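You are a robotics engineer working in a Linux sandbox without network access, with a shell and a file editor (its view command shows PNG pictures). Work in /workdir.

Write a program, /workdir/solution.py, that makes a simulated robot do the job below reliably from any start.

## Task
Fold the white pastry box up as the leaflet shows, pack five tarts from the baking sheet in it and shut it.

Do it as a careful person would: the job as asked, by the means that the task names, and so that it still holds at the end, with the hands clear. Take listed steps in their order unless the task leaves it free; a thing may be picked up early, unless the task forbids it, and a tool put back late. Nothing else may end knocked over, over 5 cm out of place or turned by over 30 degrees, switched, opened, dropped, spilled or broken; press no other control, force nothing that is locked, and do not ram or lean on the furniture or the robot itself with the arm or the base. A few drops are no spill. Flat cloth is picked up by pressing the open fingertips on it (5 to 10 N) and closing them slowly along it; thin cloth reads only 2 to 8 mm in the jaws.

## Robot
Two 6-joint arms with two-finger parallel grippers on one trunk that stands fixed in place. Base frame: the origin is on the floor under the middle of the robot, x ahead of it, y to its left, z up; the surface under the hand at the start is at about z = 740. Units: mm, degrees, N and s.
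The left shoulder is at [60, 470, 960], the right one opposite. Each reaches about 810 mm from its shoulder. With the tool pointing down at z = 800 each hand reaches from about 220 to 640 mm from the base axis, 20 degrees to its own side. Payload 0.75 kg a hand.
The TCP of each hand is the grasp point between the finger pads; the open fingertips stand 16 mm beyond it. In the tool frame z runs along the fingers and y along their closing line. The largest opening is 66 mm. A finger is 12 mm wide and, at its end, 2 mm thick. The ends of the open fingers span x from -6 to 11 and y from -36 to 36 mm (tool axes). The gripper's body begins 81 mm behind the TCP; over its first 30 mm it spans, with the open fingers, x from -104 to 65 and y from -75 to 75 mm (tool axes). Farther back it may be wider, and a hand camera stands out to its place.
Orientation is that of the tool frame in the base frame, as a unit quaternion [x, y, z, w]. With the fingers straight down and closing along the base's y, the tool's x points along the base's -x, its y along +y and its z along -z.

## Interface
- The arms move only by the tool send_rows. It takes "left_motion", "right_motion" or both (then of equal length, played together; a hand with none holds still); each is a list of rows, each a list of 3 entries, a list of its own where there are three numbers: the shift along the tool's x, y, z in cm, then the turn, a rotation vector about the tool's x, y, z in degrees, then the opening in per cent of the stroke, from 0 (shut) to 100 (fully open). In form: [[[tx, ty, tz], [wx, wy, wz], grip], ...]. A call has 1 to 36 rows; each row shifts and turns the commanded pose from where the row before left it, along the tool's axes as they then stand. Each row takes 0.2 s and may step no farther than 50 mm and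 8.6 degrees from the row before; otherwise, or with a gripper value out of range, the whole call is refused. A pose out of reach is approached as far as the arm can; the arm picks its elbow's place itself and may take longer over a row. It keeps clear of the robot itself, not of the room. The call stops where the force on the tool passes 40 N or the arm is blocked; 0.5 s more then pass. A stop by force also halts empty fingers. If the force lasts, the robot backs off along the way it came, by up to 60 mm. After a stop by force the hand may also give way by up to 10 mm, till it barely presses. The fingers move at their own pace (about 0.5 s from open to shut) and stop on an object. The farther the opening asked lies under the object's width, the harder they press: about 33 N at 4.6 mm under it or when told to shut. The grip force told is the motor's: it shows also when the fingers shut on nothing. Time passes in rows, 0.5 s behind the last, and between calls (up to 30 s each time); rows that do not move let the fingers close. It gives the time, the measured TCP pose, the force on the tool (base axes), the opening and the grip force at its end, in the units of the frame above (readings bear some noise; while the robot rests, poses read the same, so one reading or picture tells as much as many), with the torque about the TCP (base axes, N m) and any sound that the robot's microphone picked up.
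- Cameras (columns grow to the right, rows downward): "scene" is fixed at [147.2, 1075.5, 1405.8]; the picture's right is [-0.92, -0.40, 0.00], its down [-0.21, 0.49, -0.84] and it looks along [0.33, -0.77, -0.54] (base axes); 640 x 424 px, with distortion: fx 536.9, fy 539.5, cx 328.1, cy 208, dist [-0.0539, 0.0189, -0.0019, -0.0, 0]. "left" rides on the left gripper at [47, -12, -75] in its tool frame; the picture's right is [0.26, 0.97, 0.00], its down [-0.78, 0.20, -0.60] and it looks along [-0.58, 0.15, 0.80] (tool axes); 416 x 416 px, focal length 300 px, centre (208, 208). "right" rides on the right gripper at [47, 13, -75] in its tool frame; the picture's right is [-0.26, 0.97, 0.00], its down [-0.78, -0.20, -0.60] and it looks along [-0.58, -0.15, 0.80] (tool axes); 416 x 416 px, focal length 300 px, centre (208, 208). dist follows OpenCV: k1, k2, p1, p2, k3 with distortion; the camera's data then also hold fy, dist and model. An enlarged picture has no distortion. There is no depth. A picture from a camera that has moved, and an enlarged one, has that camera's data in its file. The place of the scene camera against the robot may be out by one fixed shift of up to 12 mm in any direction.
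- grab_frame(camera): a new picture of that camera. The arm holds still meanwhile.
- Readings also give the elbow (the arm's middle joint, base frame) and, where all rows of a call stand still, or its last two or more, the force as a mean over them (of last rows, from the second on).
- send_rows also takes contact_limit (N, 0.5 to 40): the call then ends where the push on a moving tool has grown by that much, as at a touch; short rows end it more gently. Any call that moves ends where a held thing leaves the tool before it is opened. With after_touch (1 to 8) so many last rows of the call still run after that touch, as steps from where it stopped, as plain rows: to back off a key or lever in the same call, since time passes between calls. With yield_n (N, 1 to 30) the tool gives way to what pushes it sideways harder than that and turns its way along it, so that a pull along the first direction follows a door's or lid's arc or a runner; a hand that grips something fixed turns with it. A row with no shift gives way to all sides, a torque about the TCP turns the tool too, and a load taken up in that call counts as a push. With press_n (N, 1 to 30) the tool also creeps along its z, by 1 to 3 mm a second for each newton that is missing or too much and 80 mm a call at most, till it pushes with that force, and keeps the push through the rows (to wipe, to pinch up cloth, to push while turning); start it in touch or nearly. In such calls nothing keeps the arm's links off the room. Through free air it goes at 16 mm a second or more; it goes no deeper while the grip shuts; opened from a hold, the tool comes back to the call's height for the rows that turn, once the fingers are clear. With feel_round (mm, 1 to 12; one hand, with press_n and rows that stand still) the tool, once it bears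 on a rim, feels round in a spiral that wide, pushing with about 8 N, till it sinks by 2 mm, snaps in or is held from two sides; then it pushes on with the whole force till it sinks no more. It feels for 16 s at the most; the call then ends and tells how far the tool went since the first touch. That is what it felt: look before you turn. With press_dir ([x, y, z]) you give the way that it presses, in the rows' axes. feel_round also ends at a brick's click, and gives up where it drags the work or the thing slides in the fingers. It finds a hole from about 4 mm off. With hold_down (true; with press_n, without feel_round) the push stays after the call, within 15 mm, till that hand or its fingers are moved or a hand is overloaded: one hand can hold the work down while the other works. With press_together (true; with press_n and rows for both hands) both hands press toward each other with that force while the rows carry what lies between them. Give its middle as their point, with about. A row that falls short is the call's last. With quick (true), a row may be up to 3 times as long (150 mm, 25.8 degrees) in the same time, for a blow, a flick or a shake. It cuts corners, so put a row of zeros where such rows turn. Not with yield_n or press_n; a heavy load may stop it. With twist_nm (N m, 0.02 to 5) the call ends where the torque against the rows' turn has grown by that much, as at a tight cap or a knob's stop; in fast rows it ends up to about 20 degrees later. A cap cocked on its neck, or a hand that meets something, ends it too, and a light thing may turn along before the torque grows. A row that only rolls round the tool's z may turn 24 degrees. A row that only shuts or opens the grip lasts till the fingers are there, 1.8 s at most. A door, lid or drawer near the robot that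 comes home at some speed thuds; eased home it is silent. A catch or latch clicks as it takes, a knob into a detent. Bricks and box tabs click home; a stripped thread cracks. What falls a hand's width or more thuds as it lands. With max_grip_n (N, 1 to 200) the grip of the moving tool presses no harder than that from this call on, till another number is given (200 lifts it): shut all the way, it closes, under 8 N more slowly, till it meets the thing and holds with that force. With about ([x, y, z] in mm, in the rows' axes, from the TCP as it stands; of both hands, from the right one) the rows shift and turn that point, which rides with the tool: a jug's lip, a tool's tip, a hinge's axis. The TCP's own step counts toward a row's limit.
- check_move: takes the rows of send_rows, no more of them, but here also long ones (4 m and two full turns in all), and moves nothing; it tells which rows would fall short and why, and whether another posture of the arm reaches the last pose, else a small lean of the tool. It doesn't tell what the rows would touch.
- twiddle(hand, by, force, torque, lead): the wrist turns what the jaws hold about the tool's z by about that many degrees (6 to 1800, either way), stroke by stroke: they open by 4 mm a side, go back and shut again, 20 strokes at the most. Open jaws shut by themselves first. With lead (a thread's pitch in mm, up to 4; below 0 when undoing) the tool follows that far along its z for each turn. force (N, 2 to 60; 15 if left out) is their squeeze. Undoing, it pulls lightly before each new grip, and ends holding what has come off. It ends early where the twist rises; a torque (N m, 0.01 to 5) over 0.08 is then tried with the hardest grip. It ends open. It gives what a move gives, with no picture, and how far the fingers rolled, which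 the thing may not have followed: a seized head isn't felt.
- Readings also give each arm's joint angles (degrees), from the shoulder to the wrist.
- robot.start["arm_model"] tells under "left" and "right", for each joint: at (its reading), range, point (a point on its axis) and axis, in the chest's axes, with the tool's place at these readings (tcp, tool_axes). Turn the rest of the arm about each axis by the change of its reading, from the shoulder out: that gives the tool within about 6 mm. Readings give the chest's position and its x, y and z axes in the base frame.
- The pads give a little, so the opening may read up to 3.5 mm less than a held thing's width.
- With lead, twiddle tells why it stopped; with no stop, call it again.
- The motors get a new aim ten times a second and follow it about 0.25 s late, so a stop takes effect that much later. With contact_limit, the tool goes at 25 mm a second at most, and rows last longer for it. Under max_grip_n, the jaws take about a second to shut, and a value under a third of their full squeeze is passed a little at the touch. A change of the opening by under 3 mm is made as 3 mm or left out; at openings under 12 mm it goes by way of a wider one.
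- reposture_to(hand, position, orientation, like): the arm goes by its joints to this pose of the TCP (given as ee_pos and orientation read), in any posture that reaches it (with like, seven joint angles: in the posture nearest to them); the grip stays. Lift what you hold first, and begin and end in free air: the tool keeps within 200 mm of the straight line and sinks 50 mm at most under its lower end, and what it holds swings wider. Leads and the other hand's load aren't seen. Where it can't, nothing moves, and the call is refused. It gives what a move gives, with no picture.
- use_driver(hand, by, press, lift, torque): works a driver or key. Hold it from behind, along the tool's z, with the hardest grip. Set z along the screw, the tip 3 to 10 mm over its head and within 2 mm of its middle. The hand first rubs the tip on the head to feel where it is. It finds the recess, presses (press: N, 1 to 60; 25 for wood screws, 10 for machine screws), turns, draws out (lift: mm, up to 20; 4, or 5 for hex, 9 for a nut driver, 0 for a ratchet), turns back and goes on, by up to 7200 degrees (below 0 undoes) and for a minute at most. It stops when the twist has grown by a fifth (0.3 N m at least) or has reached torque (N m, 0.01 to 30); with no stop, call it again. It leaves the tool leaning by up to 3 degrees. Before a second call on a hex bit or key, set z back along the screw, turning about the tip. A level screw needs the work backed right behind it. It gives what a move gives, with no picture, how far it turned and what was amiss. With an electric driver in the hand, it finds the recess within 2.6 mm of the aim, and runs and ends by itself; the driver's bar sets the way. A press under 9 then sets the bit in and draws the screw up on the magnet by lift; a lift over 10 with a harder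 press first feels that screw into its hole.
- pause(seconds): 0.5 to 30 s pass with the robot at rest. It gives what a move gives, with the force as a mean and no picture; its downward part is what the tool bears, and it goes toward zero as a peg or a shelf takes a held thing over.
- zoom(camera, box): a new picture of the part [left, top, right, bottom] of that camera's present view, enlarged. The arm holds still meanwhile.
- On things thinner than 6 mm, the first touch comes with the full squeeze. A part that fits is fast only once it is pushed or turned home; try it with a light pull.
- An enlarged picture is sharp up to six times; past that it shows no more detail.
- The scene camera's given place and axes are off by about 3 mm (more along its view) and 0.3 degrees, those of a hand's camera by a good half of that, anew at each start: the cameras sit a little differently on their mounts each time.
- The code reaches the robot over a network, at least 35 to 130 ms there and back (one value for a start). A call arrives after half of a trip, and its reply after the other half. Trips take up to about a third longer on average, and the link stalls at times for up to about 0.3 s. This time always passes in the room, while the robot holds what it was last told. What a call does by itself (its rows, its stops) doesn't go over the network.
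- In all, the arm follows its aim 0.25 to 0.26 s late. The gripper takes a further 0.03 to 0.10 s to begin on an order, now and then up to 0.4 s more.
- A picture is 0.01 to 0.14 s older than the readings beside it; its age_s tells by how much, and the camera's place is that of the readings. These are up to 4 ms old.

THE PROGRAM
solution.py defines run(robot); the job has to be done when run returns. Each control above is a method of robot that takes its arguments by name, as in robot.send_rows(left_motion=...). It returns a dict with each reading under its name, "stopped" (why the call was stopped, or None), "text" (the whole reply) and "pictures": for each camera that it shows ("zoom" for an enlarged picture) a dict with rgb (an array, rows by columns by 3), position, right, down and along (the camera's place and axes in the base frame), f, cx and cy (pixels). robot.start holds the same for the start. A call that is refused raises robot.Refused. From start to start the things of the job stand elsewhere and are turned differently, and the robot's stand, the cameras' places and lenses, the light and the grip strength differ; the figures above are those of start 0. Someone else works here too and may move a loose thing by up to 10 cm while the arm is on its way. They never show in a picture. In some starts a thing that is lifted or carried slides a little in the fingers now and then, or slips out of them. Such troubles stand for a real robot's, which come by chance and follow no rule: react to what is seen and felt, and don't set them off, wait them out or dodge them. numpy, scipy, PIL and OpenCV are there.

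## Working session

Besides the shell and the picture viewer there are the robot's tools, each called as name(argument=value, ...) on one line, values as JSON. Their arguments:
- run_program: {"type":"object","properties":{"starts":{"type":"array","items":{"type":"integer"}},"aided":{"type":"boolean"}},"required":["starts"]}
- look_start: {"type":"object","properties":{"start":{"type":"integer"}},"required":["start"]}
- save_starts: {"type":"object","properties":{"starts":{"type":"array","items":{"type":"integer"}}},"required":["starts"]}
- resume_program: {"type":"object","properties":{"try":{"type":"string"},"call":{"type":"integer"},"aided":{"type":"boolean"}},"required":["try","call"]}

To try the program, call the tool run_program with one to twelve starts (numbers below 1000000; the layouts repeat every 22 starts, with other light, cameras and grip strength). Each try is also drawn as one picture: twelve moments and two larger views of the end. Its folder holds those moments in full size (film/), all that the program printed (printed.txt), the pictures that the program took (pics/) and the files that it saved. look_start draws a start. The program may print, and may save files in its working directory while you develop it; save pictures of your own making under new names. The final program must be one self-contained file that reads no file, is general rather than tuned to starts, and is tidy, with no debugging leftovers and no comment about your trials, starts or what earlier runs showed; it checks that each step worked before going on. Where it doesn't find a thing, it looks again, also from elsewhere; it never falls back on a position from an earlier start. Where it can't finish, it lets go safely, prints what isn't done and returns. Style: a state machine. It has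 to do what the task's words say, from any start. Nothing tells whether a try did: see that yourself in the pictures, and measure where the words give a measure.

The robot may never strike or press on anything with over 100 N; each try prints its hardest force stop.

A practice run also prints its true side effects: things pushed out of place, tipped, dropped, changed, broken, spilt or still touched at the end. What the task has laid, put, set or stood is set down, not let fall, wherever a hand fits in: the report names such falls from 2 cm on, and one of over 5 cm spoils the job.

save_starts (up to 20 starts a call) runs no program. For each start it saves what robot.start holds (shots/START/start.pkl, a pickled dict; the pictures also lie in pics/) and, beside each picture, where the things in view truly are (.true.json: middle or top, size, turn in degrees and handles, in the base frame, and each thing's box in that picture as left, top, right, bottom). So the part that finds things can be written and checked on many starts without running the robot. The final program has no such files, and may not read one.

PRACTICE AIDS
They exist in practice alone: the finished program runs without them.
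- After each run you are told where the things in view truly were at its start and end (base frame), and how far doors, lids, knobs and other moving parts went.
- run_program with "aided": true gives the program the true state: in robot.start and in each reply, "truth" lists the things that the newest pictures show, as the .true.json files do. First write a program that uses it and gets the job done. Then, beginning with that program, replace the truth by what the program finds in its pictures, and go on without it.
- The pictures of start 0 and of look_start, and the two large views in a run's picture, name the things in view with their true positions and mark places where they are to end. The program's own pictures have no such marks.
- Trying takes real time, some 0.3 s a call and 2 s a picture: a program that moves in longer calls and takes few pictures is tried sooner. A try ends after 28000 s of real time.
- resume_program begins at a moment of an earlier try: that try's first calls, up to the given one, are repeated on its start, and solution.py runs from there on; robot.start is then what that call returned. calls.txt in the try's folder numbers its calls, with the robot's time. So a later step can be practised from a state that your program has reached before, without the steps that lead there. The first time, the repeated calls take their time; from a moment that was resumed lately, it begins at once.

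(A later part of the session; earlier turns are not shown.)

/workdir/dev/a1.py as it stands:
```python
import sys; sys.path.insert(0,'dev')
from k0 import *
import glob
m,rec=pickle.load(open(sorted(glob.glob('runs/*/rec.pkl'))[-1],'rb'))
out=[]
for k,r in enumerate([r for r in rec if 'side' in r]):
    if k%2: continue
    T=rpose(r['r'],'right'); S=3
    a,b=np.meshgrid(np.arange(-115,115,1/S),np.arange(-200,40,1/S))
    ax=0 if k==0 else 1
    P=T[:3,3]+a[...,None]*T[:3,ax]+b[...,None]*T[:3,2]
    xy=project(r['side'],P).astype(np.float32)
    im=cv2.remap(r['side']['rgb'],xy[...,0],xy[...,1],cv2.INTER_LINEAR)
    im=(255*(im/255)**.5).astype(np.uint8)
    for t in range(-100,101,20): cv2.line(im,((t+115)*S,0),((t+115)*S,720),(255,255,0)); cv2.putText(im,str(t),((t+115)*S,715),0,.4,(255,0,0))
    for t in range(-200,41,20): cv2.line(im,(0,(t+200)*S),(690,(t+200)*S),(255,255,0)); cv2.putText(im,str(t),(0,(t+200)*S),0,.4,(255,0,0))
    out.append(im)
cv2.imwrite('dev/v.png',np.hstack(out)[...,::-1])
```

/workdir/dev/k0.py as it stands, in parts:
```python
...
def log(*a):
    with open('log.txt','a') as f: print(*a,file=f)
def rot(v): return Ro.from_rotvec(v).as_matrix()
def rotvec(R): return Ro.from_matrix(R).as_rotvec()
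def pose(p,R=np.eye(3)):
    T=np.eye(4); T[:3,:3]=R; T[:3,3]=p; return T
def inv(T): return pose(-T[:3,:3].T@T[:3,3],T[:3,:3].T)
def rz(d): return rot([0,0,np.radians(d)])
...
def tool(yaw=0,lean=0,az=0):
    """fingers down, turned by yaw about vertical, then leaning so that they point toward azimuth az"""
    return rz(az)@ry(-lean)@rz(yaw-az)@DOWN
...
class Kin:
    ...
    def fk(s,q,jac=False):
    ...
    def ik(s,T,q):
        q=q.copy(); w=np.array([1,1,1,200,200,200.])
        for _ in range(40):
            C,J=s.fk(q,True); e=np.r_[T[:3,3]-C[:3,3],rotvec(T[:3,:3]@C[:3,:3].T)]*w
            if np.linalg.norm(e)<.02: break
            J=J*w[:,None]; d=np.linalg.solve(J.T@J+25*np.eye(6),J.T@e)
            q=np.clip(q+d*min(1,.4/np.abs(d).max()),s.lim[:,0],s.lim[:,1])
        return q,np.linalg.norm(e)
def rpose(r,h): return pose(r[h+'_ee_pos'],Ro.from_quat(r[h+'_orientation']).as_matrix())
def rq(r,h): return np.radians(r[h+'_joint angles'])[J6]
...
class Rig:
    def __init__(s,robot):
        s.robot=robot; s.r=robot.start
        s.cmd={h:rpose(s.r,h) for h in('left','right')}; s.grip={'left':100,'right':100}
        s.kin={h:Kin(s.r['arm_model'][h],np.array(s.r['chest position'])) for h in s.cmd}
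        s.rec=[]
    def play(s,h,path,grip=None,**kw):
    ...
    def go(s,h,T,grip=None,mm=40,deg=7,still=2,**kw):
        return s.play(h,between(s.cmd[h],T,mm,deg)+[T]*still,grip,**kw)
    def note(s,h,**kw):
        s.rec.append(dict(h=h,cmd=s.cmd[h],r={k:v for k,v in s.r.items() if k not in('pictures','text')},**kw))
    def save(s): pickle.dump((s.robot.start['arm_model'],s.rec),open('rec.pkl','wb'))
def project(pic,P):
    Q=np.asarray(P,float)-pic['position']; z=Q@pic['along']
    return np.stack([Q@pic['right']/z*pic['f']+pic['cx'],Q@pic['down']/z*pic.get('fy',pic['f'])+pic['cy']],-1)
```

View /workdir/dev/v.png

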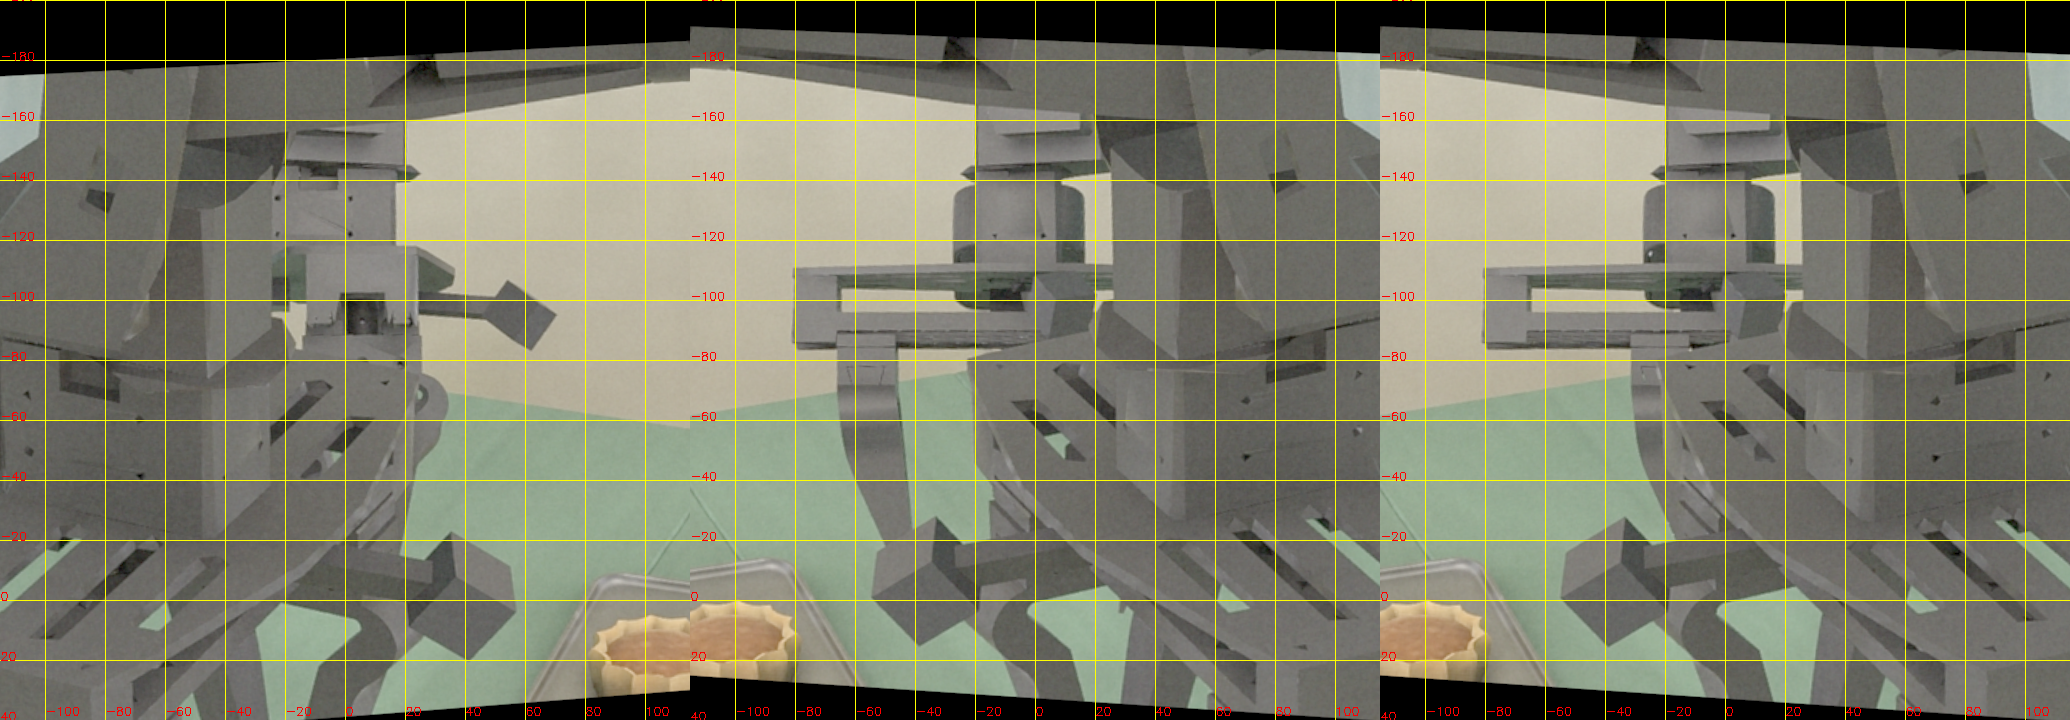

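```bash
cd /workdir; cat > dev/v0.py <<'EOF'
TABLE=740.
HALF=1.5
def both(half): return half+[(u,-v) for u,v in half[::-1]]
def flip(poly): return [(u,-v) for u,v in poly[::-1]]
SIDE=[(71,99),(71,144),(-71,144),(-71,99)]
EAR_F=[(-71,102.3),(-71,142.4),(-109.5,142.4),(-129.3,132.4),(-129.3,102.3)]
EAR_B=[(71,142.4),(71,102.3),(123.5,102.3),(123.5,132.4),(103.5,142.4)]
WING=[(250.2,94.5),(236.4,131.2),(166.7,131.2),(152,124),(140.5,116.5),(132.4,109),(127.5,101),(125.7,94.5)]
PANELS={
 'floor':(None,(0,0),(1,0),both([(74,99),(-74,99)])),
 'sideL':('floor',(0,99),(1,0),SIDE),'sideR':('floor',(0,-99),(-1,0),flip(SIDE)),
 'earFL':('sideL',(-71,0),(0,1),EAR_F),'earFR':('sideR',(-71,0),(0,1),flip(EAR_F)),
 'earBL':('sideL',(71,0),(0,-1),EAR_B),'earBR':('sideR',(71,0),(0,-1),flip(EAR_B)),
 'front':('floor',(-74,0),(0,1),both([(-74,100.5),(-119,100.5)])),
 'top':('front',(-119,0),(0,1),both([(-119,96.5),(-126,96.5)])),
 'inner':('top',(-126,0),(0,1),both([(-126,96.5),(-168.8,93.7),(-168.8,71.5),(-171.8,70),(-171.8,38.7),(-168.8,37)])),
 'back':('floor',(74,0),(0,-1),both([(119.5,99.2),(74,99.2)])),
 'lid':('back',(119.5,0),(0,-1),both([(257,94.5),(119.5,94.5)])),
 'flap':('lid',(257,0),(0,-1),both([(294.2,77.6),(257,89)])),
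 'wingL':('lid',(0,94.5),(1,0),WING),'wingR':('lid',(0,-94.5),(-1,0),flip(WING))}
NAMES=list(PANELS); IDX={n:i for i,n in enumerate(NAMES)}
SLOT=[(-69.5,36.3),(-69.5,72.8),(-65,72.8),(-65,36.3)]
def _tables():
    anc=np.zeros((len(NAMES),len(NAMES)),bool); rows=[]; masks=np.zeros((len(NAMES),300,480),np.uint8)
    for i,(n,(par,piv,ax,poly)) in enumerate(PANELS.items()):
        if par: anc[i]=anc[IDX[par]]; anc[i,i]=True
        cv2.fillPoly(masks[i],[np.int32((np.array(poly)+(180,150))*16)],1,shift=4)
    for i,(n,(par,piv,ax,poly)) in enumerate(PANELS.items()):
        for loop in [poly]+([SLOT,flip(SLOT)] if not par else []):
            for a,b in zip(np.array(loop,float),np.roll(loop,-1,0)):
                L=np.linalg.norm(b-a); t=(b-a)/L; out=np.array([t[1],-t[0]])
                k=int(L/4)
                for p in [a+t*L*(j+.5)/k for j in range(k)]:
                    x,y=np.round(p+out*1.2+(180,150)).astype(int)
                    nb=[j for j in range(len(NAMES)) if j!=i and masks[j,y,x] and (PANELS[NAMES[j]][0]==n or NAMES[j]==par)]
                    rows.append([i,*p,*t,*out,nb[0] if nb else -1])
    return anc,np.array(rows),masks
ANC,EDGE,MASKS=_tables()
PIV=np.array([list(p[1])+[0] for p in PANELS.values()],float); AXS=np.array([list(p[2])+[0] for p in PANELS.values()],float)
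def frames(ang):
    Rs=rot(AXS*np.radians(ang)[:,None]); out=[np.eye(4)]
    for i in range(1,len(NAMES)): out.append(out[IDX[PANELS[NAMES[i]][0]]]@pose(PIV[i]-Rs[i]@PIV[i],Rs[i]))
    return np.array(out)
def hidden(F,eye,X,own):
    e=np.einsum('kji,kj->ki',F[:,:3,:3],eye-F[:,:3,3]); hid=np.zeros(len(X),bool)
    for k in range(len(F)):
        x=(X-F[k,:3,3])@F[k,:3,:3]
        for z in(-1.2,1.2):
            t=(z-x[:,2])/(e[k,2]-x[:,2]+1e-9); p=x[:,:2]+t[:,None]*(e[k,:2]-x[:,:2])
            ok=(t>.006)&(t<1)&(own!=k)&(np.abs(p[:,1])<149)&(p[:,0]>-179)&(p[:,0]<298)
            p=np.round(p[ok]+(180,150)).astype(int); hid[np.nonzero(ok)[0]]|=MASKS[k,p[:,1],p[:,0]]>0
    return hid
def contour(ang,eye):
    """visible edge samples: panel, point and outward direction in the panel's flat frame, and whether it is a cut edge"""
    F=frames(ang); k=EDGE[:,0].astype(int); nb=EDGE[:,7].astype(int)
    ez=np.einsum('ki,ki->k',F[:,:3,2],eye-F[:,:3,3]); side=np.sign(ez)
    P=np.c_[EDGE[:,1:3],side[k]*HALF]; O=np.c_[EDGE[:,5:7],0*k]
    bend=np.abs(ang[np.maximum(k,nb)])
    child=np.maximum(k,nb)
    crease=nb>=0
    both_seen=crease&(side[k]==side[nb])
    inset=np.where(both_seen,side[k]*HALF*np.tan(np.radians(np.clip(ang[child],-90,90))/2),0)
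    P-=O*inset[:,None]
    X=np.einsum('nij,nj->ni',F[k,:3,:3],P)+F[k,:3,3]
    view=eye-X; dist=np.linalg.norm(view,axis=1)
    keep=(~crease|((bend>35)&(~both_seen|(k>nb))))&(np.abs(ez[k])>.1*dist)&~((X[:,2]<0)&(side[k]<0)&(F[k,2,2]>.9))
    keep[keep]=~hidden(F,eye,X[keep],k[keep])
    return k[keep],P[keep],np.c_[EDGE[:,3:5],0*k][keep],O[keep],~crease[keep]
def cam_pose(pic): return pose(pic['position'],Ro.from_matrix(np.array([pic['right'],pic['down'],pic['along']]).T).as_matrix())
def pix(pic,X): return X[...,:2]/X[...,2:]*pic['f']+(pic['cx']-.5,pic['cy']-.5)
def sample(img,xy):
    xy=xy.astype(np.float32); return cv2.remap(img,xy[...,0],xy[...,1],cv2.INTER_LINEAR,borderMode=cv2.BORDER_REPLICATE)
def lum(pic):
    rgb=pic['rgb'].astype(np.float32)
    return cv2.GaussianBlur(np.log(rgb[...,0]+12),(0,0),.7)
def edge_view(pic,CB,ang,con=None):
    k,P,T,O,cut=con or contour(ang,inv(CB)[:3,3]); F=CB@frames(ang)
    R=F[k,:3,:3]; X=np.einsum('nij,nj->ni',R,P)+F[k,:3,3]
    ok=X[:,2]>25; X[~ok,2]=25
    p=pix(pic,X); t=pix(pic,X+np.einsum('nij,nj->ni',R,T))-p; o=pix(pic,X+np.einsum('nij,nj->ni',R,O))-p
    n=np.c_[t[:,1],-t[:,0]]; n/=np.linalg.norm(n,axis=1)[:,None]+1e-9; n*=np.sign((n*o).sum(1))[:,None]
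    h,w=pic['rgb'].shape[:2]
    ok&=(p[:,0]>3)&(p[:,1]>3)&(p[:,0]<w-4)&(p[:,1]<h-4)
    return k[ok],X[ok],p[ok],n[ok],cut[ok],F
def coarse(pic,CB,ang,span=8,step=.6,rolls=(-6,-3,0,3,6)):
    L=cv2.GaussianBlur(lum(pic),(0,0),2.2); gx=cv2.Sobel(L,cv2.CV_32F,1,0)/8; gy=cv2.Sobel(L,cv2.CV_32F,0,1)/8
    m=np.hypot(gx,gy); s=1/np.maximum(m,.04); G=np.dstack([gx*s,gy*s]); G[[0,-1]]=0; G[:,[0,-1]]=0
    k,X,p,n,cut,F=edge_view(pic,CB,ang); X,n=X[cut][::2],n[cut][::2]
    a=np.arange(-span,span+.01,step); best=(-1e9,None)
    for r in rolls:
        Rs=rot(np.radians([[x,y,0] for x in a for y in a]))@rz(r)
        g=sample(G,pix(pic,np.einsum('kij,nj->kni',Rs,X)))
        d=-(g*(n@rz(r)[:2,:2].T)).sum(-1); sc=(np.clip(d,0,1)**4).sum(1)
        if sc.max()>best[0]: best=(sc.max(),Rs[sc.argmax()])
    return pose([0,0,0],best[1])@CB
def skew_rows(X):
    Z=np.zeros((len(X),3,6)); Z[:,:,:3]=np.eye(3)
    Z[:,0,4]=X[:,2];Z[:,0,5]=-X[:,1];Z[:,1,3]=-X[:,2];Z[:,1,5]=X[:,0];Z[:,2,3]=X[:,1];Z[:,2,4]=-X[:,0]
    return Z
def refine(pic,CB,ang,sig,CB0,W0,ranges=(12,9,6,6,4,3,3,2.5)):
    L=lum(pic); ang0=ang.copy(); ang=ang.copy(); N=len(NAMES)
    for rg in ranges:
        k,X,p,n,cut,F=edge_view(pic,CB,ang)
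        s=np.arange(-rg-1,rg+1.01,.5); t=np.c_[-n[:,1],n[:,0]]
        prof=sum(sample(L,p[:,None]+s[None,:,None]*n[:,None]+t[:,None]*j) for j in(-1.5,0,1.5))/3
        lin=np.exp(prof)
        g=(lin[:,:-2]-lin[:,2:])/lin.max(1,keepdims=True); g=np.where(cut[:,None],g,np.abs(g)); s=s[1:-1]
        peak=(g[:,1:-1]>=g[:,:-2])&(g[:,1:-1]>g[:,2:])
        sc=np.where(peak,np.minimum(g[:,1:-1],.12)*np.exp(-.7*(s[1:-1]/rg)**2),0); j=sc.argmax(1)+1; i=np.arange(len(j))
        a,b,c=g[i,j-1],g[i,j],g[i,j+1]; d=s[j]+.25*(a-c)/np.minimum(a-2*b+c,-1e-6)
        wgt=np.clip((b-.015)/.06,0,1)*(sc.max(1)>0)*np.where(cut,1,.3)
        dp=np.c_[n*pic['f']/X[:,2:],-(n*X[:,:2]).sum(1)*pic['f']/X[:,2]**2]
        A=np.einsum('kij,kj->ki',F[:,:3,:3],AXS); Q=np.einsum('kij,kj->ki',F[:,:3,:3],PIV)+F[:,:3,3]
        J=np.c_[np.einsum('ni,nij->nj',dp,skew_rows(X)),np.einsum('ni,nki->nk',dp,np.cross(A[None],X[:,None]-Q[None]))*ANC[k]*np.pi/180]
        D=CB@inv(CB0); e0=np.r_[D[:3,3],rotvec(D[:3,:3]),ang-ang0]
        W=np.zeros((6+N,6+N)); W[:6,:6]=W0; W[6:,6:]=np.diag(1/sig**2); x=np.zeros(6+N)
        for it in range(4):
            w=wgt/(1+((d-J@x)/max(.6,rg/(2+it*2)))**2)**2
            H=(J.T*w)@J; x=np.linalg.solve(H+W,(J.T*w)@d-W@e0)
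        CB=pose(x[:3],rot(x[3:6]))@CB; ang=ang+x[6:]
    good=(np.abs(d-J@x)<1.2)&(wgt>.2)
    return dict(CB=CB,ang=ang,cov=np.linalg.inv(H+W),good=good,k=k,p=p,cut=cut,rms=np.sqrt(np.mean((d-J@x)[good]**2)) if good.any() else 9)
def draw(pic,fit,S=1.5):
    im=cv2.resize(pic['rgb'],None,fx=S,fy=S)
    for p,g in zip(fit['p'],fit['good']): cv2.circle(im,tuple(int(v) for v in (p+.5)*S),1,(0,0,255) if g else (255,0,0),-1)
    return im[...,::-1]
EOF
cat > dev/a2.py <<'EOF'
exec(open('dev/k0.py').read()); exec(open('dev/v0.py').read())
m,rec=pickle.load(open('runs/007_start1/rec.pkl','rb'))
kin=Kin(m['left'],np.array([-.3,-.1,959.9]))
B=pose([402,285,741.5],rz(-3)); ims=[]; out=[]
W0=np.diag(1/np.array([30,30,30,.15,.15,.15])**2)
for r in rec:
    if 'pic' not in r: continue
    pic=r['pic']; C=cam_pose(pic); CB0=inv(C)@B; ang=np.zeros(15); t=time.time()
    CB=coarse(pic,CB0,ang); f=refine(pic,CB,ang,np.full(15,.01),CB0,W0)
    T=rpose(r['r'],'left'); q=rq(r['r'],'left'); M=inv(T)@C
    Tt=B@inv(f['CB'])@inv(M); qt,_=kin.ik(Tt,q); qc,_=kin.ik(r['cmd'],q); qr,_=kin.ik(T,q)
    print(f['good'].sum(),len(f['good']),'%.2f'%f['rms'],Tt[:3,3]-T[:3,3],np.degrees(rotvec(Tt[:3,:3]@T[:3,:3].T)),'q',np.degrees(q).round(),'dq',np.degrees(qt-qr),'lag',np.degrees(qc-qr),'fk %.1f'%np.linalg.norm(kin.fk(q)[:3,3]-T[:3,3]))
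    ims.append(draw(pic,f,1.2)); out.append((qr,qt,qc,f['cov'][:6,:6],r['r']))
print(time.time()-t,M)
cv2.imwrite('dev/v.png',np.vstack([np.hstack(ims[:3]),np.hstack(ims[3:6])]))
EOF
python3 dev/a2.py
```

```text
178 263 0.29 [-0.8 -0.2  2.8] [-0.9 -2.1 -3.3] q [ 23.  19. 111.   5.  56.  -7.] dq [ 0.2 -1.5  1.7 -0.1 -2.2 -3.3] lag [-0.3  0.4 -0.4 -0.6 -0.  -0.3] fk 0.6
203 287 0.28 [-3.  -2.1  3.1] [-1.  -1.8 -3.5] q [ 33.  14. 113.  -0.  53.  34.] dq [ 0.6 -1.7  1.8 -0.2 -2.2 -2.7] lag [ 0.2 -1.   0.4 -0.4 -0.1  0.6] fk 0.2
140 214 0.20 [0.8 0.1 1.1] [-1.3 -2.2 -3.2] q [ 19.  19. 106.   6.  64. -55.] dq [-0.1 -1.3  1.5  0.1 -2.4 -3.6] lag [-0.1  0.6 -0.5 -0.7 -0.  -0.1] fk 0.5
324 432 0.23 [-2.4 -2.9  2.4] [-1.3 -1.1 -3.7] q [ 41.  -1. 112.  -7.  76.  13.] dq [ 0.7 -1.5  1.1 -0.1 -1.7 -2.8] lag [ 0.1 -0.7 -0.4 -0.4  0.4  0.4] fk 1.0
294 393 0.24 [-1.3 -0.   2.1] [-1.1 -2.3 -3.1] q [ 26.   3. 113.   9.  68.   2.] dq [ 0.2 -1.7  1.6 -0.  -2.  -3.2] lag [-0.5  0.2  0.4  0.1  0.1 -0.5] fk 0.5
286 359 0.21 [-3.7 -3.7  1.9] [-1.3  0.  -3.9] q [ 49.  13. 111. -20.  69.  12.] dq [ 0.7 -1.5  1.4 -0.  -1.9 -2.8] lag [ 0.   0.5 -0.5 -0.1  0.3 -0.1] fk 0.3
351 461 0.24 [-0.8  0.1  3.2] [-0.5 -2.4 -3.2] q [ 23. -22. 132.   7.  65. -13.] dq [ 0.2 -1.8  0.9 -0.1 -1.2 -3.1] lag [-0.6 -0.9  0.9 -0.1  0.2 -0.4] fk 0.4
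134 205 0.23 [-2.5 -4.3  3.1] [-0.9 -0.4 -4.2] q [ 40.   9. 120. -27.  48. -41.] dq [ 0.3 -1.5  1.3  0.4 -2.2 -3.6] lag [-0.1  0.5  0.1 -0.6 -0.9 -0. ] fk 0.2
271 335 0.22 [ 0.2 -0.3  3. ] [-0.8 -2.2 -3.4] q [ 24. -11. 126.   3.  63. -44.] dq [ 0.  -1.5  1.   0.1 -1.6 -3.5] lag [-0.5 -0.6  0.  -0.4  0.6  0.2] fk 0.4
293 367 0.20 [ 0.4 -0.1  2.1] [-0.9 -2.1 -3.3] q [ 20.  -1. 121.   4.  64. -40.] dq [ 0.  -1.4  1.2  0.  -1.8 -3.4] lag [-0.2  0.4 -0.6 -0.7  0.1  0.6] fk 0.7
331 421 0.28 [0.3 5.2 1.2] [ 1.1 -2.9 -2.4] q [ -13.    3.  128.   30.   55. -116.] dq [-0.7 -1.   0.9 -0.  -1.5 -4. ] lag [-0.2  0.4 -0.8 -0.8  0.2  0.6] fk 0.3
345 423 0.25 [-5.9 -4.1  2.7] [-0.9 -1.  -3.9] q [ 52.  -2. 122. -13.  58.  72.] dq [ 1.3 -1.5  1.3 -0.2 -1.6 -2.2] lag [ 0.2  0.8 -0.5 -0.1  0.1  0.6] fk 0.4
287 365 0.26 [-1.5 -1.6  0.7] [-1.9 -2.  -2.9] q [22. 29. 74. 11. 98. 32.] dq [ 0.3 -1.6  2.1 -0.1 -2.5 -3.3] lag [ 0.2  0.4 -0.1 -0.1 -0.1  0.1] fk 0.3
248 323 0.24 [-1.6 -4.1  2.5] [-1.1  0.1 -4.1] q [ 47.   5. 112. -24.  73. -34.] dq [ 0.5 -1.3  0.9  0.1 -1.7 -3.4] lag [ 0.1 -0.6  0.7 -0.6 -0.5  0.1] fk 0.3
351 404 0.25 [-1.2  3.   0.9] [-0.  -3.1 -2.4] q [  6.   1. 124.  26.  63. -13.] dq [-0.2 -1.6  1.5 -0.1 -1.9 -3.5] lag [-0.1 -0.7  0.4 -0.7 -0.2  0.7] fk 0.5
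155 211 0.25 [-0.9 -2.1  4.9] [-0.4 -1.9 -3.7] q [ 28.   4. 131.  -9.  27. -69.] dq [-0.  -1.4  1.3  1.1 -2.  -4.5] lag [-0.1  0.6  0.4 -0.8 -0.3  0.4] fk 0.1
223 317 0.29 [-4.1 -3.6  2.3] [-1.2 -0.7 -3.8] q [ 44.  19. 107. -13.  60.  39.] dq [ 0.8 -1.5  1.7 -0.2 -2.2 -2.6] lag [ 0.1  0.8 -0.7 -0.1  0.2  0.8] fk 0.3
231 303 0.21 [-1.1 -2.5  2.6] [-1.4 -1.  -3.8] q [ 38.   5. 116. -10.  65. -22.] dq [ 0.4 -1.5  1.3  0.  -1.9 -3.2] lag [-0.2 -0.4  0.1 -0.1  0.2 -0.1] fk 0.4
257 342 0.25 [-2.4 -1.3  2.6] [-1.  -2.1 -3.3] q [ 30.  12. 112.   6.  59.  31.] dq [ 0.5 -1.7  1.8 -0.2 -2.2 -2.9] lag [-0.1  0.7 -0.2 -0.2 -0.6  0.6] fk 0.9
292 347 0.23 [-1.4  1.2  2.2] [-0.4 -2.8 -2.8] q [ 19.   5. 120.  17.  55.   4.] dq [ 0.2 -1.7  1.7 -0.1 -2.1 -3.2] lag [-0.3 -0.2 -0.1 -0.4 -0.   0.3] fk 0.7
318 361 0.24 [-4.5 -3.2  3. ] [-0.8 -1.9 -3.5] q [ 44.  -0. 120.  -2.  52.  59.] dq [ 1.1 -1.6  1.5 -0.4 -1.9 -2.2] lag [-0.2 -0.4 -0.9 -0.1  0.6  0.2] fk 0.7
302 400 0.20 [ 1.3  0.9 -0.2] [-1.5 -2.3 -2.9] q [ 10.  17.  94.   9.  91. -49.] dq [-0.1 -1.1  1.2 -0.1 -2.1 -3.6] lag [ 0.   0.4 -0.5 -0.5 -0.   0.2] fk 0.7
272 350 0.29 [ 2.6 -0.1  1.4] [-0.9 -2.2 -3.3] q [   9.   12.  101.    5.   75. -102.] dq [-0.1 -0.9  0.8  0.1 -1.9 -3.7] lag [-0.2 -0.7 -0.  -0.5  0.   0.2] fk 0.5
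219 308 0.27 [-3.9 -2.8  2.7] [-1.1 -1.6 -3.6] q [ 39.  13. 116.  -4.  51.  53.] dq [ 0.8 -1.6  1.8 -0.3 -2.2 -2.5] lag [-0.   1.  -1.  -0.4  0.1  0.6] fk 0.8
421 454 0.22 [-2.4 -0.5  2.8] [-0.9 -2.5 -3. ] q [ 34. -14. 124.  12.  63.  33.] dq [ 0.5 -1.8  1.3 -0.2 -1.6 -2.8] lag [-0.5  0.2  0.2 -0.1 -0.  -0.2] fk 0.6
0.12317681312561035 [[  0.3  -0.8  -0.6  46.8]
 [  1.    0.2   0.2 -12.5]
 [ -0.   -0.6   0.8 -75.5]
 [  0.    0.    0.    1. ]]
```

View /workdir/dev/v.png

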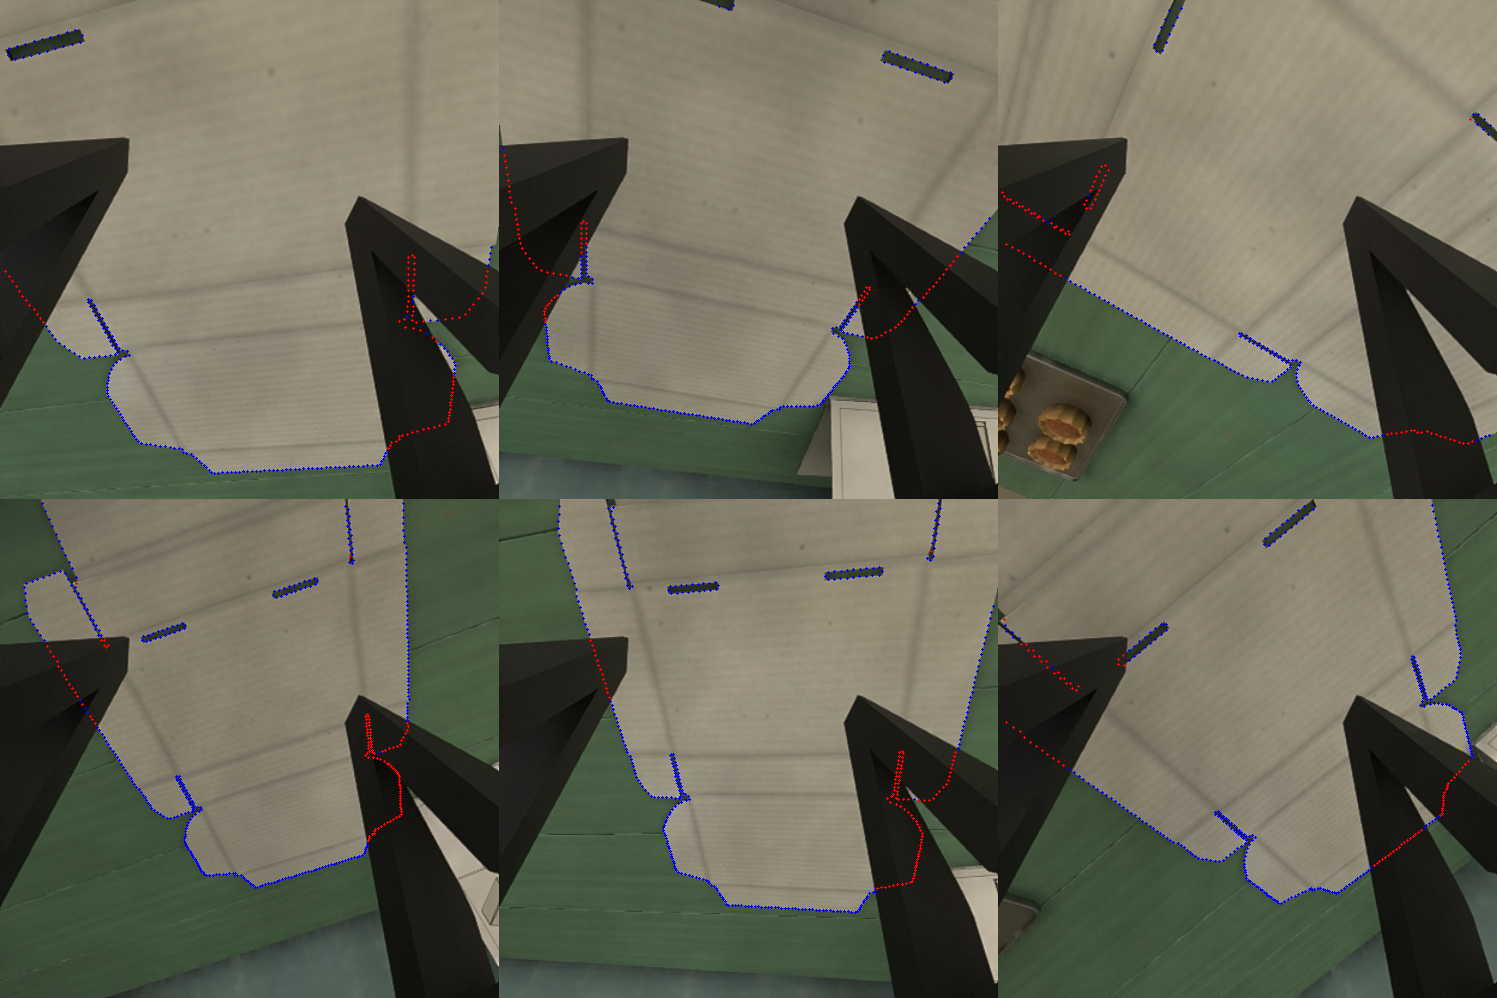

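```bash
cd /workdir; cat >> dev/a2.py <<'EOF'
pickle.dump(out,open('dev/cal1.pkl','wb'))
EOF
python3 dev/a2.py >/dev/null; cat > dev/a3.py <<'EOF'
exec(open('dev/k0.py').read())
from scipy.optimize import least_squares
np.set_printoptions(precision=2)
m,rec=pickle.load(open('runs/007_start1/rec.pkl','rb'))
kin=Kin(m['left'],np.array([-.3,-.1,959.9])); out=pickle.load(open('dev/cal1.pkl','rb'))
def tw(x): return pose(x[:3],rot(np.radians(x[3:])))
def grav(q):
    T,J=kin.fk(q,True); return J[2]/300
def model(x,qr,qc):
    q=qr+np.radians(x[:6]+x[18:24]*grav(qr)+x[24:30]*np.tanh(np.degrees(qc-qr)/.2))
    B=pose([402,285,741]);
    return B@tw(x[12:18])@inv(B)@kin.fk(q)@tw(x[6:12])
def res(x,idx):
    X=np.zeros(30); X[idx]=x; r=[]
    for qr,qt,qc,cov,_ in out:
        T=model(X,qr,qc); Tt=kin.fk(qt)
        r.append(np.r_[T[:3,3]-Tt[:3,3],np.degrees(rotvec(T[:3,:3]@Tt[:3,:3].T))*3])
    return np.r_[np.ravel(r),x*.03]
R=lambda a,b:list(range(a,b))
for name,idx in [('dq',R(0,6)),('tool',R(6,12)),('tool+box',R(6,15)+[17]),('dq+tool',R(0,12)),('dq+tool+box',R(0,15)+[17]),('+grav',R(0,15)+[17,19,20,21,22]),('+backlash',R(0,15)+[17,19,20,21,22]+R(24,30))]:
    s=least_squares(res,np.zeros(len(idx)),args=(idx,))
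    print(name,s.fun[:-len(idx)].reshape(-1,6).std(0)/[1,1,1,3,3,3],'\n   ',s.x)
# torque vs lag
for qr,qt,qc,cov,r in out[:12]:
    T,J=kin.fk(qr,True); tau=J[:3].T@r['left_mean force']/1000+J[3:].T@r['left_ft_torque']
    print(np.degrees(qc-qr),tau)
L=np.array([qc-qr for qr,qt,qc,cov,r in out]); U=[]
for qr,qt,qc,cov,r in out:
    T,J=kin.fk(qr,True); U.append(J[:3].T@r['left_mean force']/1000+J[3:].T@r['left_ft_torque'])
U=np.array(U)
for j in range(6): p=np.polyfit(L[:,j],U[:,j],1); print(j,p,np.std(U[:,j]-np.polyval(p,L[:,j])))
EOF
python3 dev/a3.py
```

```text
dq [1.59 1.7  1.29 0.14 0.06 0.06] 
    [ 0.35 -1.46  1.4  -0.06 -2.07 -3.12]
tool [1.7  1.87 1.1  1.02 0.57 0.27] 
    [ 1.15 -0.79 -2.71 -0.27 -1.53  3.49]
tool+box [0.83 0.82 0.91 1.02 0.57 0.27] 
    [ 2.31  1.47 -9.6  -0.27 -1.53  3.44 -0.9  -3.33 -7.05 -0.05]
dq+tool [0.5  0.67 0.75 0.07 0.05 0.08] 
    [ 0.46 -0.61  1.25  0.03 -2.52 -1.53  2.6   0.88 -4.7  -0.09 -0.22  1.54]
dq+tool+box [0.14 0.21 0.25 0.06 0.04 0.03] 
    [ 0.45 -0.08  0.3   0.01 -2.16 -1.62  1.62  1.36 -2.22 -0.08 -0.19  1.62 -4.42  2.26  1.36  0.19]
+grav [0.13 0.21 0.23 0.06 0.04 0.03] 
    [ 0.46 -0.3   0.32  0.01 -2.17 -1.62  1.66  1.36 -2.52 -0.08 -0.18  1.62 -4.23  2.16  0.97  0.19 -0.15 -0.03  0.11  0.07]
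+backlash [0.13 0.21 0.22 0.06 0.04 0.03] 
    [ 0.45 -0.26  0.3   0.01 -2.18 -1.62  1.68  1.36 -2.51 -0.08 -0.18  1.62 -4.25  2.17  1.05  0.19 -0.12 -0.05  0.11  0.11 -0.01  0.01  0.   -0.    0.   -0.  ]
[-0.32  0.37 -0.43 -0.56 -0.03 -0.31] [ 0.14  0.59  2.7  -0.11  1.67 -0.02]
[ 0.15 -1.03  0.37 -0.45 -0.07  0.62] [-0.08  0.19 -2.96 -0.02 -1.8  -0.02]
[-0.1   0.58 -0.49 -0.74 -0.03 -0.07] [0.24 0.67 3.05 0.02 1.58 0.04]
[ 0.12 -0.72 -0.41 -0.35  0.41  0.38] [ 0.06  1.45  1.04  0.22 -0.43  0.  ]
[-0.47  0.17  0.37  0.09  0.11 -0.47] [ 0.08 -0.97 -1.04  0.07  0.08 -0.03]
[ 0.01  0.48 -0.52 -0.07  0.32 -0.15] [-0.46  0.62  2.9   0.45  1.4   0.01]
[-0.61 -0.88  0.89 -0.15  0.17 -0.41] [-0.07 -0.37 -2.37  0.06 -1.52 -0.  ]
[-0.13  0.49  0.11 -0.59 -0.87 -0.04] [-0.48  0.38  2.46  0.39  1.51  0.08]
[-0.52 -0.58  0.02 -0.39  0.56  0.17] [ 0.1  -0.25 -2.68 -0.05 -1.79 -0.09]
[-0.2   0.44 -0.59 -0.7   0.14  0.58] [ 0.14  0.66  2.65 -0.17  1.16 -0.04]
[-0.23  0.45 -0.81 -0.84  0.22  0.65] [ 0.5  -0.03  1.41 -0.21  0.72 -0.05]
[ 0.19  0.81 -0.51 -0.14  0.09  0.61] [-0.31  0.48  2.48  0.21  1.15  0.01]
0 [-0.08 -0.02] 0.2842560909746884
1 [-1.16  0.26] 0.6193767580347073
2 [-214.97   -0.34] 1.647707547458783
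3 [10.67  0.1 ] 0.16923591301042396
4 [-31.05   0.03] 1.418344495463512
5 [-1.81  0.  ] 0.04041397134544116
```

```bash
cd /workdir
cat > dev/e2.py <<'EOF'
def run(robot):
    g=Rig(robot); sc=robot.start['pictures']['scene']
    g.go('left',pose([330,150,960],tool(-30)))
    rng=np.random.default_rng(0); kin=g.kin['left']
    for T0 in [pose([400,300,830],tool(-30)),pose([480,100,830],tool(-50,35,-60))]:
        g.go('left',T0); q=kin.ik(g.cmd['left'],rq(g.r,'left'))[0]; s=np.ones(6)
        for k in range(45):
            s=np.where(rng.random(6)<.17,-s,s); q0=kin.ik(T0,q)[0]; s=np.where(np.abs(q-q0)>.05,-np.sign(q-q0),s)
            q=q+np.radians(s*rng.uniform(.2,.9,6))
            g.play('left',[kin.fk(q)]); g.note('left',q=q)
    g.go('left',pose([330,250,1000],tool(-30)))
    g.go('right',pose([330,-350,1000],tool(0)))
    p=np.array([520,150,880.]); d=p-sc['position']; d/=np.linalg.norm(d)
    side=np.cross(d,[0,0,1]); side/=np.linalg.norm(side); z=np.cross(d,side)
    c=project(sc,p-z*45)
    for grip,(x,y) in [(100,(np.cross(-d,z),-d)),(100,(-d,np.cross(z,-d))),(0,(-d,np.cross(z,-d)))]:
        g.go('left',pose(p,np.array([x,y,z]).T),grip,still=4)
        for w in (95,53):
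            c=project(sc,p-z*(70 if w>60 else 30)); c[1]=max(c[1],w*.67)
            pic=robot.zoom(camera='scene',box=[int(c[0]-w),int(c[1]-w*.66),int(c[0]+w),int(c[1]+w*.66)])['pictures']['zoom']
            g.note('left',side=pic)
    g.save()
EOF
cat dev/k0.py dev/e2.py > solution.py
```

```text
(no output)
```

run_program(starts=[2], aided=true)

```text
start 2: the program ran to its end; ended at 92 s after 104 calls; force stops 0; side effects: none; picture: runs/008_start2/film.png
truly, at the start (base frame, mm): white pastry box middle [387.0, 241.0, 741.0], turned -88.0 degrees; tart middle [484.0, -177.0, 753.0], turned -16.0 degrees; white pastry box inside top [388.0, 241.0, 743.0], turned -88.0 degrees; tart middle [478.0, -97.0, 753.0], turned -96.0 degrees; tart middle [401.0, -143.0, 753.0], turned -56.0 degrees; tart middle [396.0, -63.0, 753.0], turned -136.0 degrees; tart middle [473.0, -17.0, 753.0], turned -176.0 degrees; white pastry box front wall middle [290.0, 238.0, 741.0], turned to -0.0 degrees (shut 90.0, open 0.0); white pastry box wall top middle [264.0, 238.0, 741.0], turned to -0.0 degrees (shut 90.0, open 0.0); white pastry box right side middle [390.0, 120.0, 741.0], turned to 0.0 degrees (shut 90.0, open 0.0); white pastry box inner wall middle [239.0, 237.0, 741.0], turned to 0.0 degrees (shut 90.0, open 0.0); white pastry box right front ear middle [291.0, 117.0, 741.0], turned to -0.0 degrees (shut 90.0, open 0.0); white pastry box back wall middle [483.0, 244.0, 741.0], turned to -0.0 degrees (shut 90.0, open 0.0); white pastry box left side middle [383.0, 363.0, 741.0], turned to 0.0 degrees (shut 90.0, open 0.0); white pastry box left front ear middle [284.0, 360.0, 741.0], turned to -0.0 degrees (shut 90.0, open 0.0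); white pastry box right back ear middle [486.0, 123.0, 741.0], turned to 0.0 degrees (shut 90.0, open 0.0)
truly, at the end (base frame, mm): white pastry box middle [387.0, 241.0, 741.0], turned -88.0 degrees; tart middle [484.0, -177.0, 753.0], turned -16.0 degrees; white pastry box inside top [388.0, 241.0, 743.0], turned -88.0 degrees; tart middle [478.0, -97.0, 753.0], turned -96.0 degrees; tart middle [401.0, -143.0, 753.0], turned -56.0 degrees; tart middle [396.0, -63.0, 753.0], turned -136.0 degrees; tart middle [473.0, -17.0, 753.0], turned -176.0 degrees; white pastry box right back ear middle [486.0, 123.0, 741.0], turned to 0.0 degrees (shut 90.0, open 0.0); white pastry box back wall middle [483.0, 244.0, 741.0], turned to -0.0 degrees (shut 90.0, open 0.0); white pastry box right side middle [390.0, 120.0, 741.0], turned to 0.0 degrees (shut 90.0, open 0.0); white pastry box right lid wing middle [581.0, 135.0, 741.0], turned to 0.0 degrees (shut 90.0, open 0.0); white pastry box lid middle [575.0, 246.0, 741.0], turned to 0.0 degrees (shut 90.0, open 0.0); white pastry box left back ear middle [479.0, 365.0, 741.0], turned to 0.0 degrees (shut 90.0, open 0.0); white pastry box lid flap middle [662.0, 249.0, 741.0], turned to 0.0 degrees (shut 90.0, open 0.0); white pastry box right front ear middle [291.0, 117.0, 741.0], turned to -0.0 degrees (shut 90.0, open 0.0); white pastry box front wall middle [290.0, 238.0, 741.0], turned to -0.0 degrees (shut 90.0, open 0.0)
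truly, parts that move: white pastry box front wall turns from 90 (shut) to 0 (open) degrees: -0 at the start, -0 to -0 on the way, -0 at the end; white pastry box wall top turns from 90 (shut) to 0 (open) degrees: -0 at the start, -0 to -0 on the way, -0 at the end; white pastry box right side turns from 90 (shut) to 0 (open) degrees: 0 at the start, 0 to 0 on the way, 0 at the end; white pastry box inner wall turns from 90 (shut) to 0 (open) degrees: 0 at the start, 0 to 0 on the way, 0 at the end; white pastry box right front ear turns from 90 (shut) to 0 (open) degrees: -0 at the start, -0 to -0 on the way, -0 at the end; white pastry box back wall turns from 90 (shut) to 0 (open) degrees: -0 at the start, -0 to -0 on the way, -0 at the end; white pastry box left side turns from 90 (shut) to 0 (open) degrees: 0 at the start, 0 to 0 on the way, 0 at the end; white pastry box left front ear turns from 90 (shut) to 0 (open) degrees: -0 at the start, -0 to -0 on the way, -0 at the end
```

```bash
cd /workdir; d=$(ls -d runs/* | tail -1); cat $d/log.txt; sed -i "s/'right'/'left'/; s/if k%2: continue/if k not in (0,1,5): continue/; s/ax=0 if k==0/ax=0 if k<2/; s/(255,255,0))/(160,160,0))/g" dev/a1.py; python3 dev/a1.py; cat > dev/a4.py <<'EOF'
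exec(open('dev/k0.py').read())
import glob
np.set_printoptions(precision=2)
m,rec=pickle.load(open(sorted(glob.glob('runs/*/rec.pkl'))[-1],'rb'))
kin=Kin(m['left'],np.array(rec[0]['r']['chest position']))
rec=[r for r in rec if 'q' in r]
qc=np.degrees([r['q'] for r in rec]); qr=np.degrees([kin.ik(rpose(r['r'],'left'),r['q'])[0] for r in rec])
from scipy.optimize import least_squares
for a in (0,45):
  for j in range(6):
    def f(x): return np.clip(qr[a:a+44,j],qc[a+1:a+45,j]-x[0],qc[a+1:a+45,j]+x[1])-qr[a+1:a+45,j]
    s=least_squares(f,[.4,.4]); print(a,j,s.x,'rms %.3f'%s.fun.std(),'range',(qc-qr)[a:a+45,j].min().round(2),(qc-qr)[a:a+45,j].max().round(2))
for j in (1,4):
  print(np.diff(qc[:30,j]));print((qc-qr)[1:30,j])
EOF
python3 dev/a4.py
```

```text
0 0 [0.16 0.16] rms 0.107 range -0.34 0.37
0 1 [0.47 0.98] rms 0.162 range -1.36 0.73
0 2 [0.47 0.2 ] rms 0.186 range -0.51 0.72
0 3 [-0.17  0.46] rms 0.143 range -0.8 -0.03
0 4 [0.06 0.41] rms 0.206 range -0.79 0.4
0 5 [ 0.36 -0.14] rms 0.179 range -0.15 0.61
45 0 [0.02 0.27] rms 0.105 range -0.46 0.28
45 1 [0.43 1.23] rms 0.114 range -1.46 0.62
45 2 [0.23 0.28] rms 0.214 range -0.57 0.62
45 3 [ 0.23 -0.08] rms 0.471 range -1.14 1.11
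45 4 [0.04 0.48] rms 0.202 range -0.86 0.42
45 5 [-0.1   0.23] rms 0.534 range -1.17 1.16
[-0.5  -0.47 -0.44 -0.31 -0.86 -0.52 -0.88  0.85  0.56  0.36  0.46  0.46 -0.88 -0.77 -0.84  0.61  0.47  0.25  0.61  0.84  0.75  0.8   0.53 -0.61 -0.77 -0.8  -0.34 -0.65 -0.42]
[-0.72 -1.09 -0.93 -1.05 -1.13 -1.19 -1.14 -0.22  0.31  0.4   0.25  0.29 -0.55 -1.3  -1.36 -0.67 -0.26 -0.07  0.54  0.45  0.37  0.57  0.51 -0.21 -0.93 -0.84 -0.88 -0.76 -0.89]
[ 0.67  0.57  0.36  0.36  0.64 -0.57  0.89 -0.51 -0.79 -0.61 -0.79 -0.39 -0.39 -0.85 -0.34  0.67  0.26  0.55  0.54  0.47  0.76  0.77 -0.41 -0.68 -0.32 -0.83 -0.31  0.37  0.44]
[ 0.15  0.22  0.35  0.03  0.31 -0.29  0.06 -0.13 -0.03 -0.44 -0.47 -0.29 -0.38 -0.62 -0.2   0.05  0.01  0.19  0.4   0.25 -0.22  0.16 -0.36 -0.72 -0.42 -0.68 -0.79 -0.28 -0.2 ]cat: runs/008_start2/log.txt: No such file or directory
```

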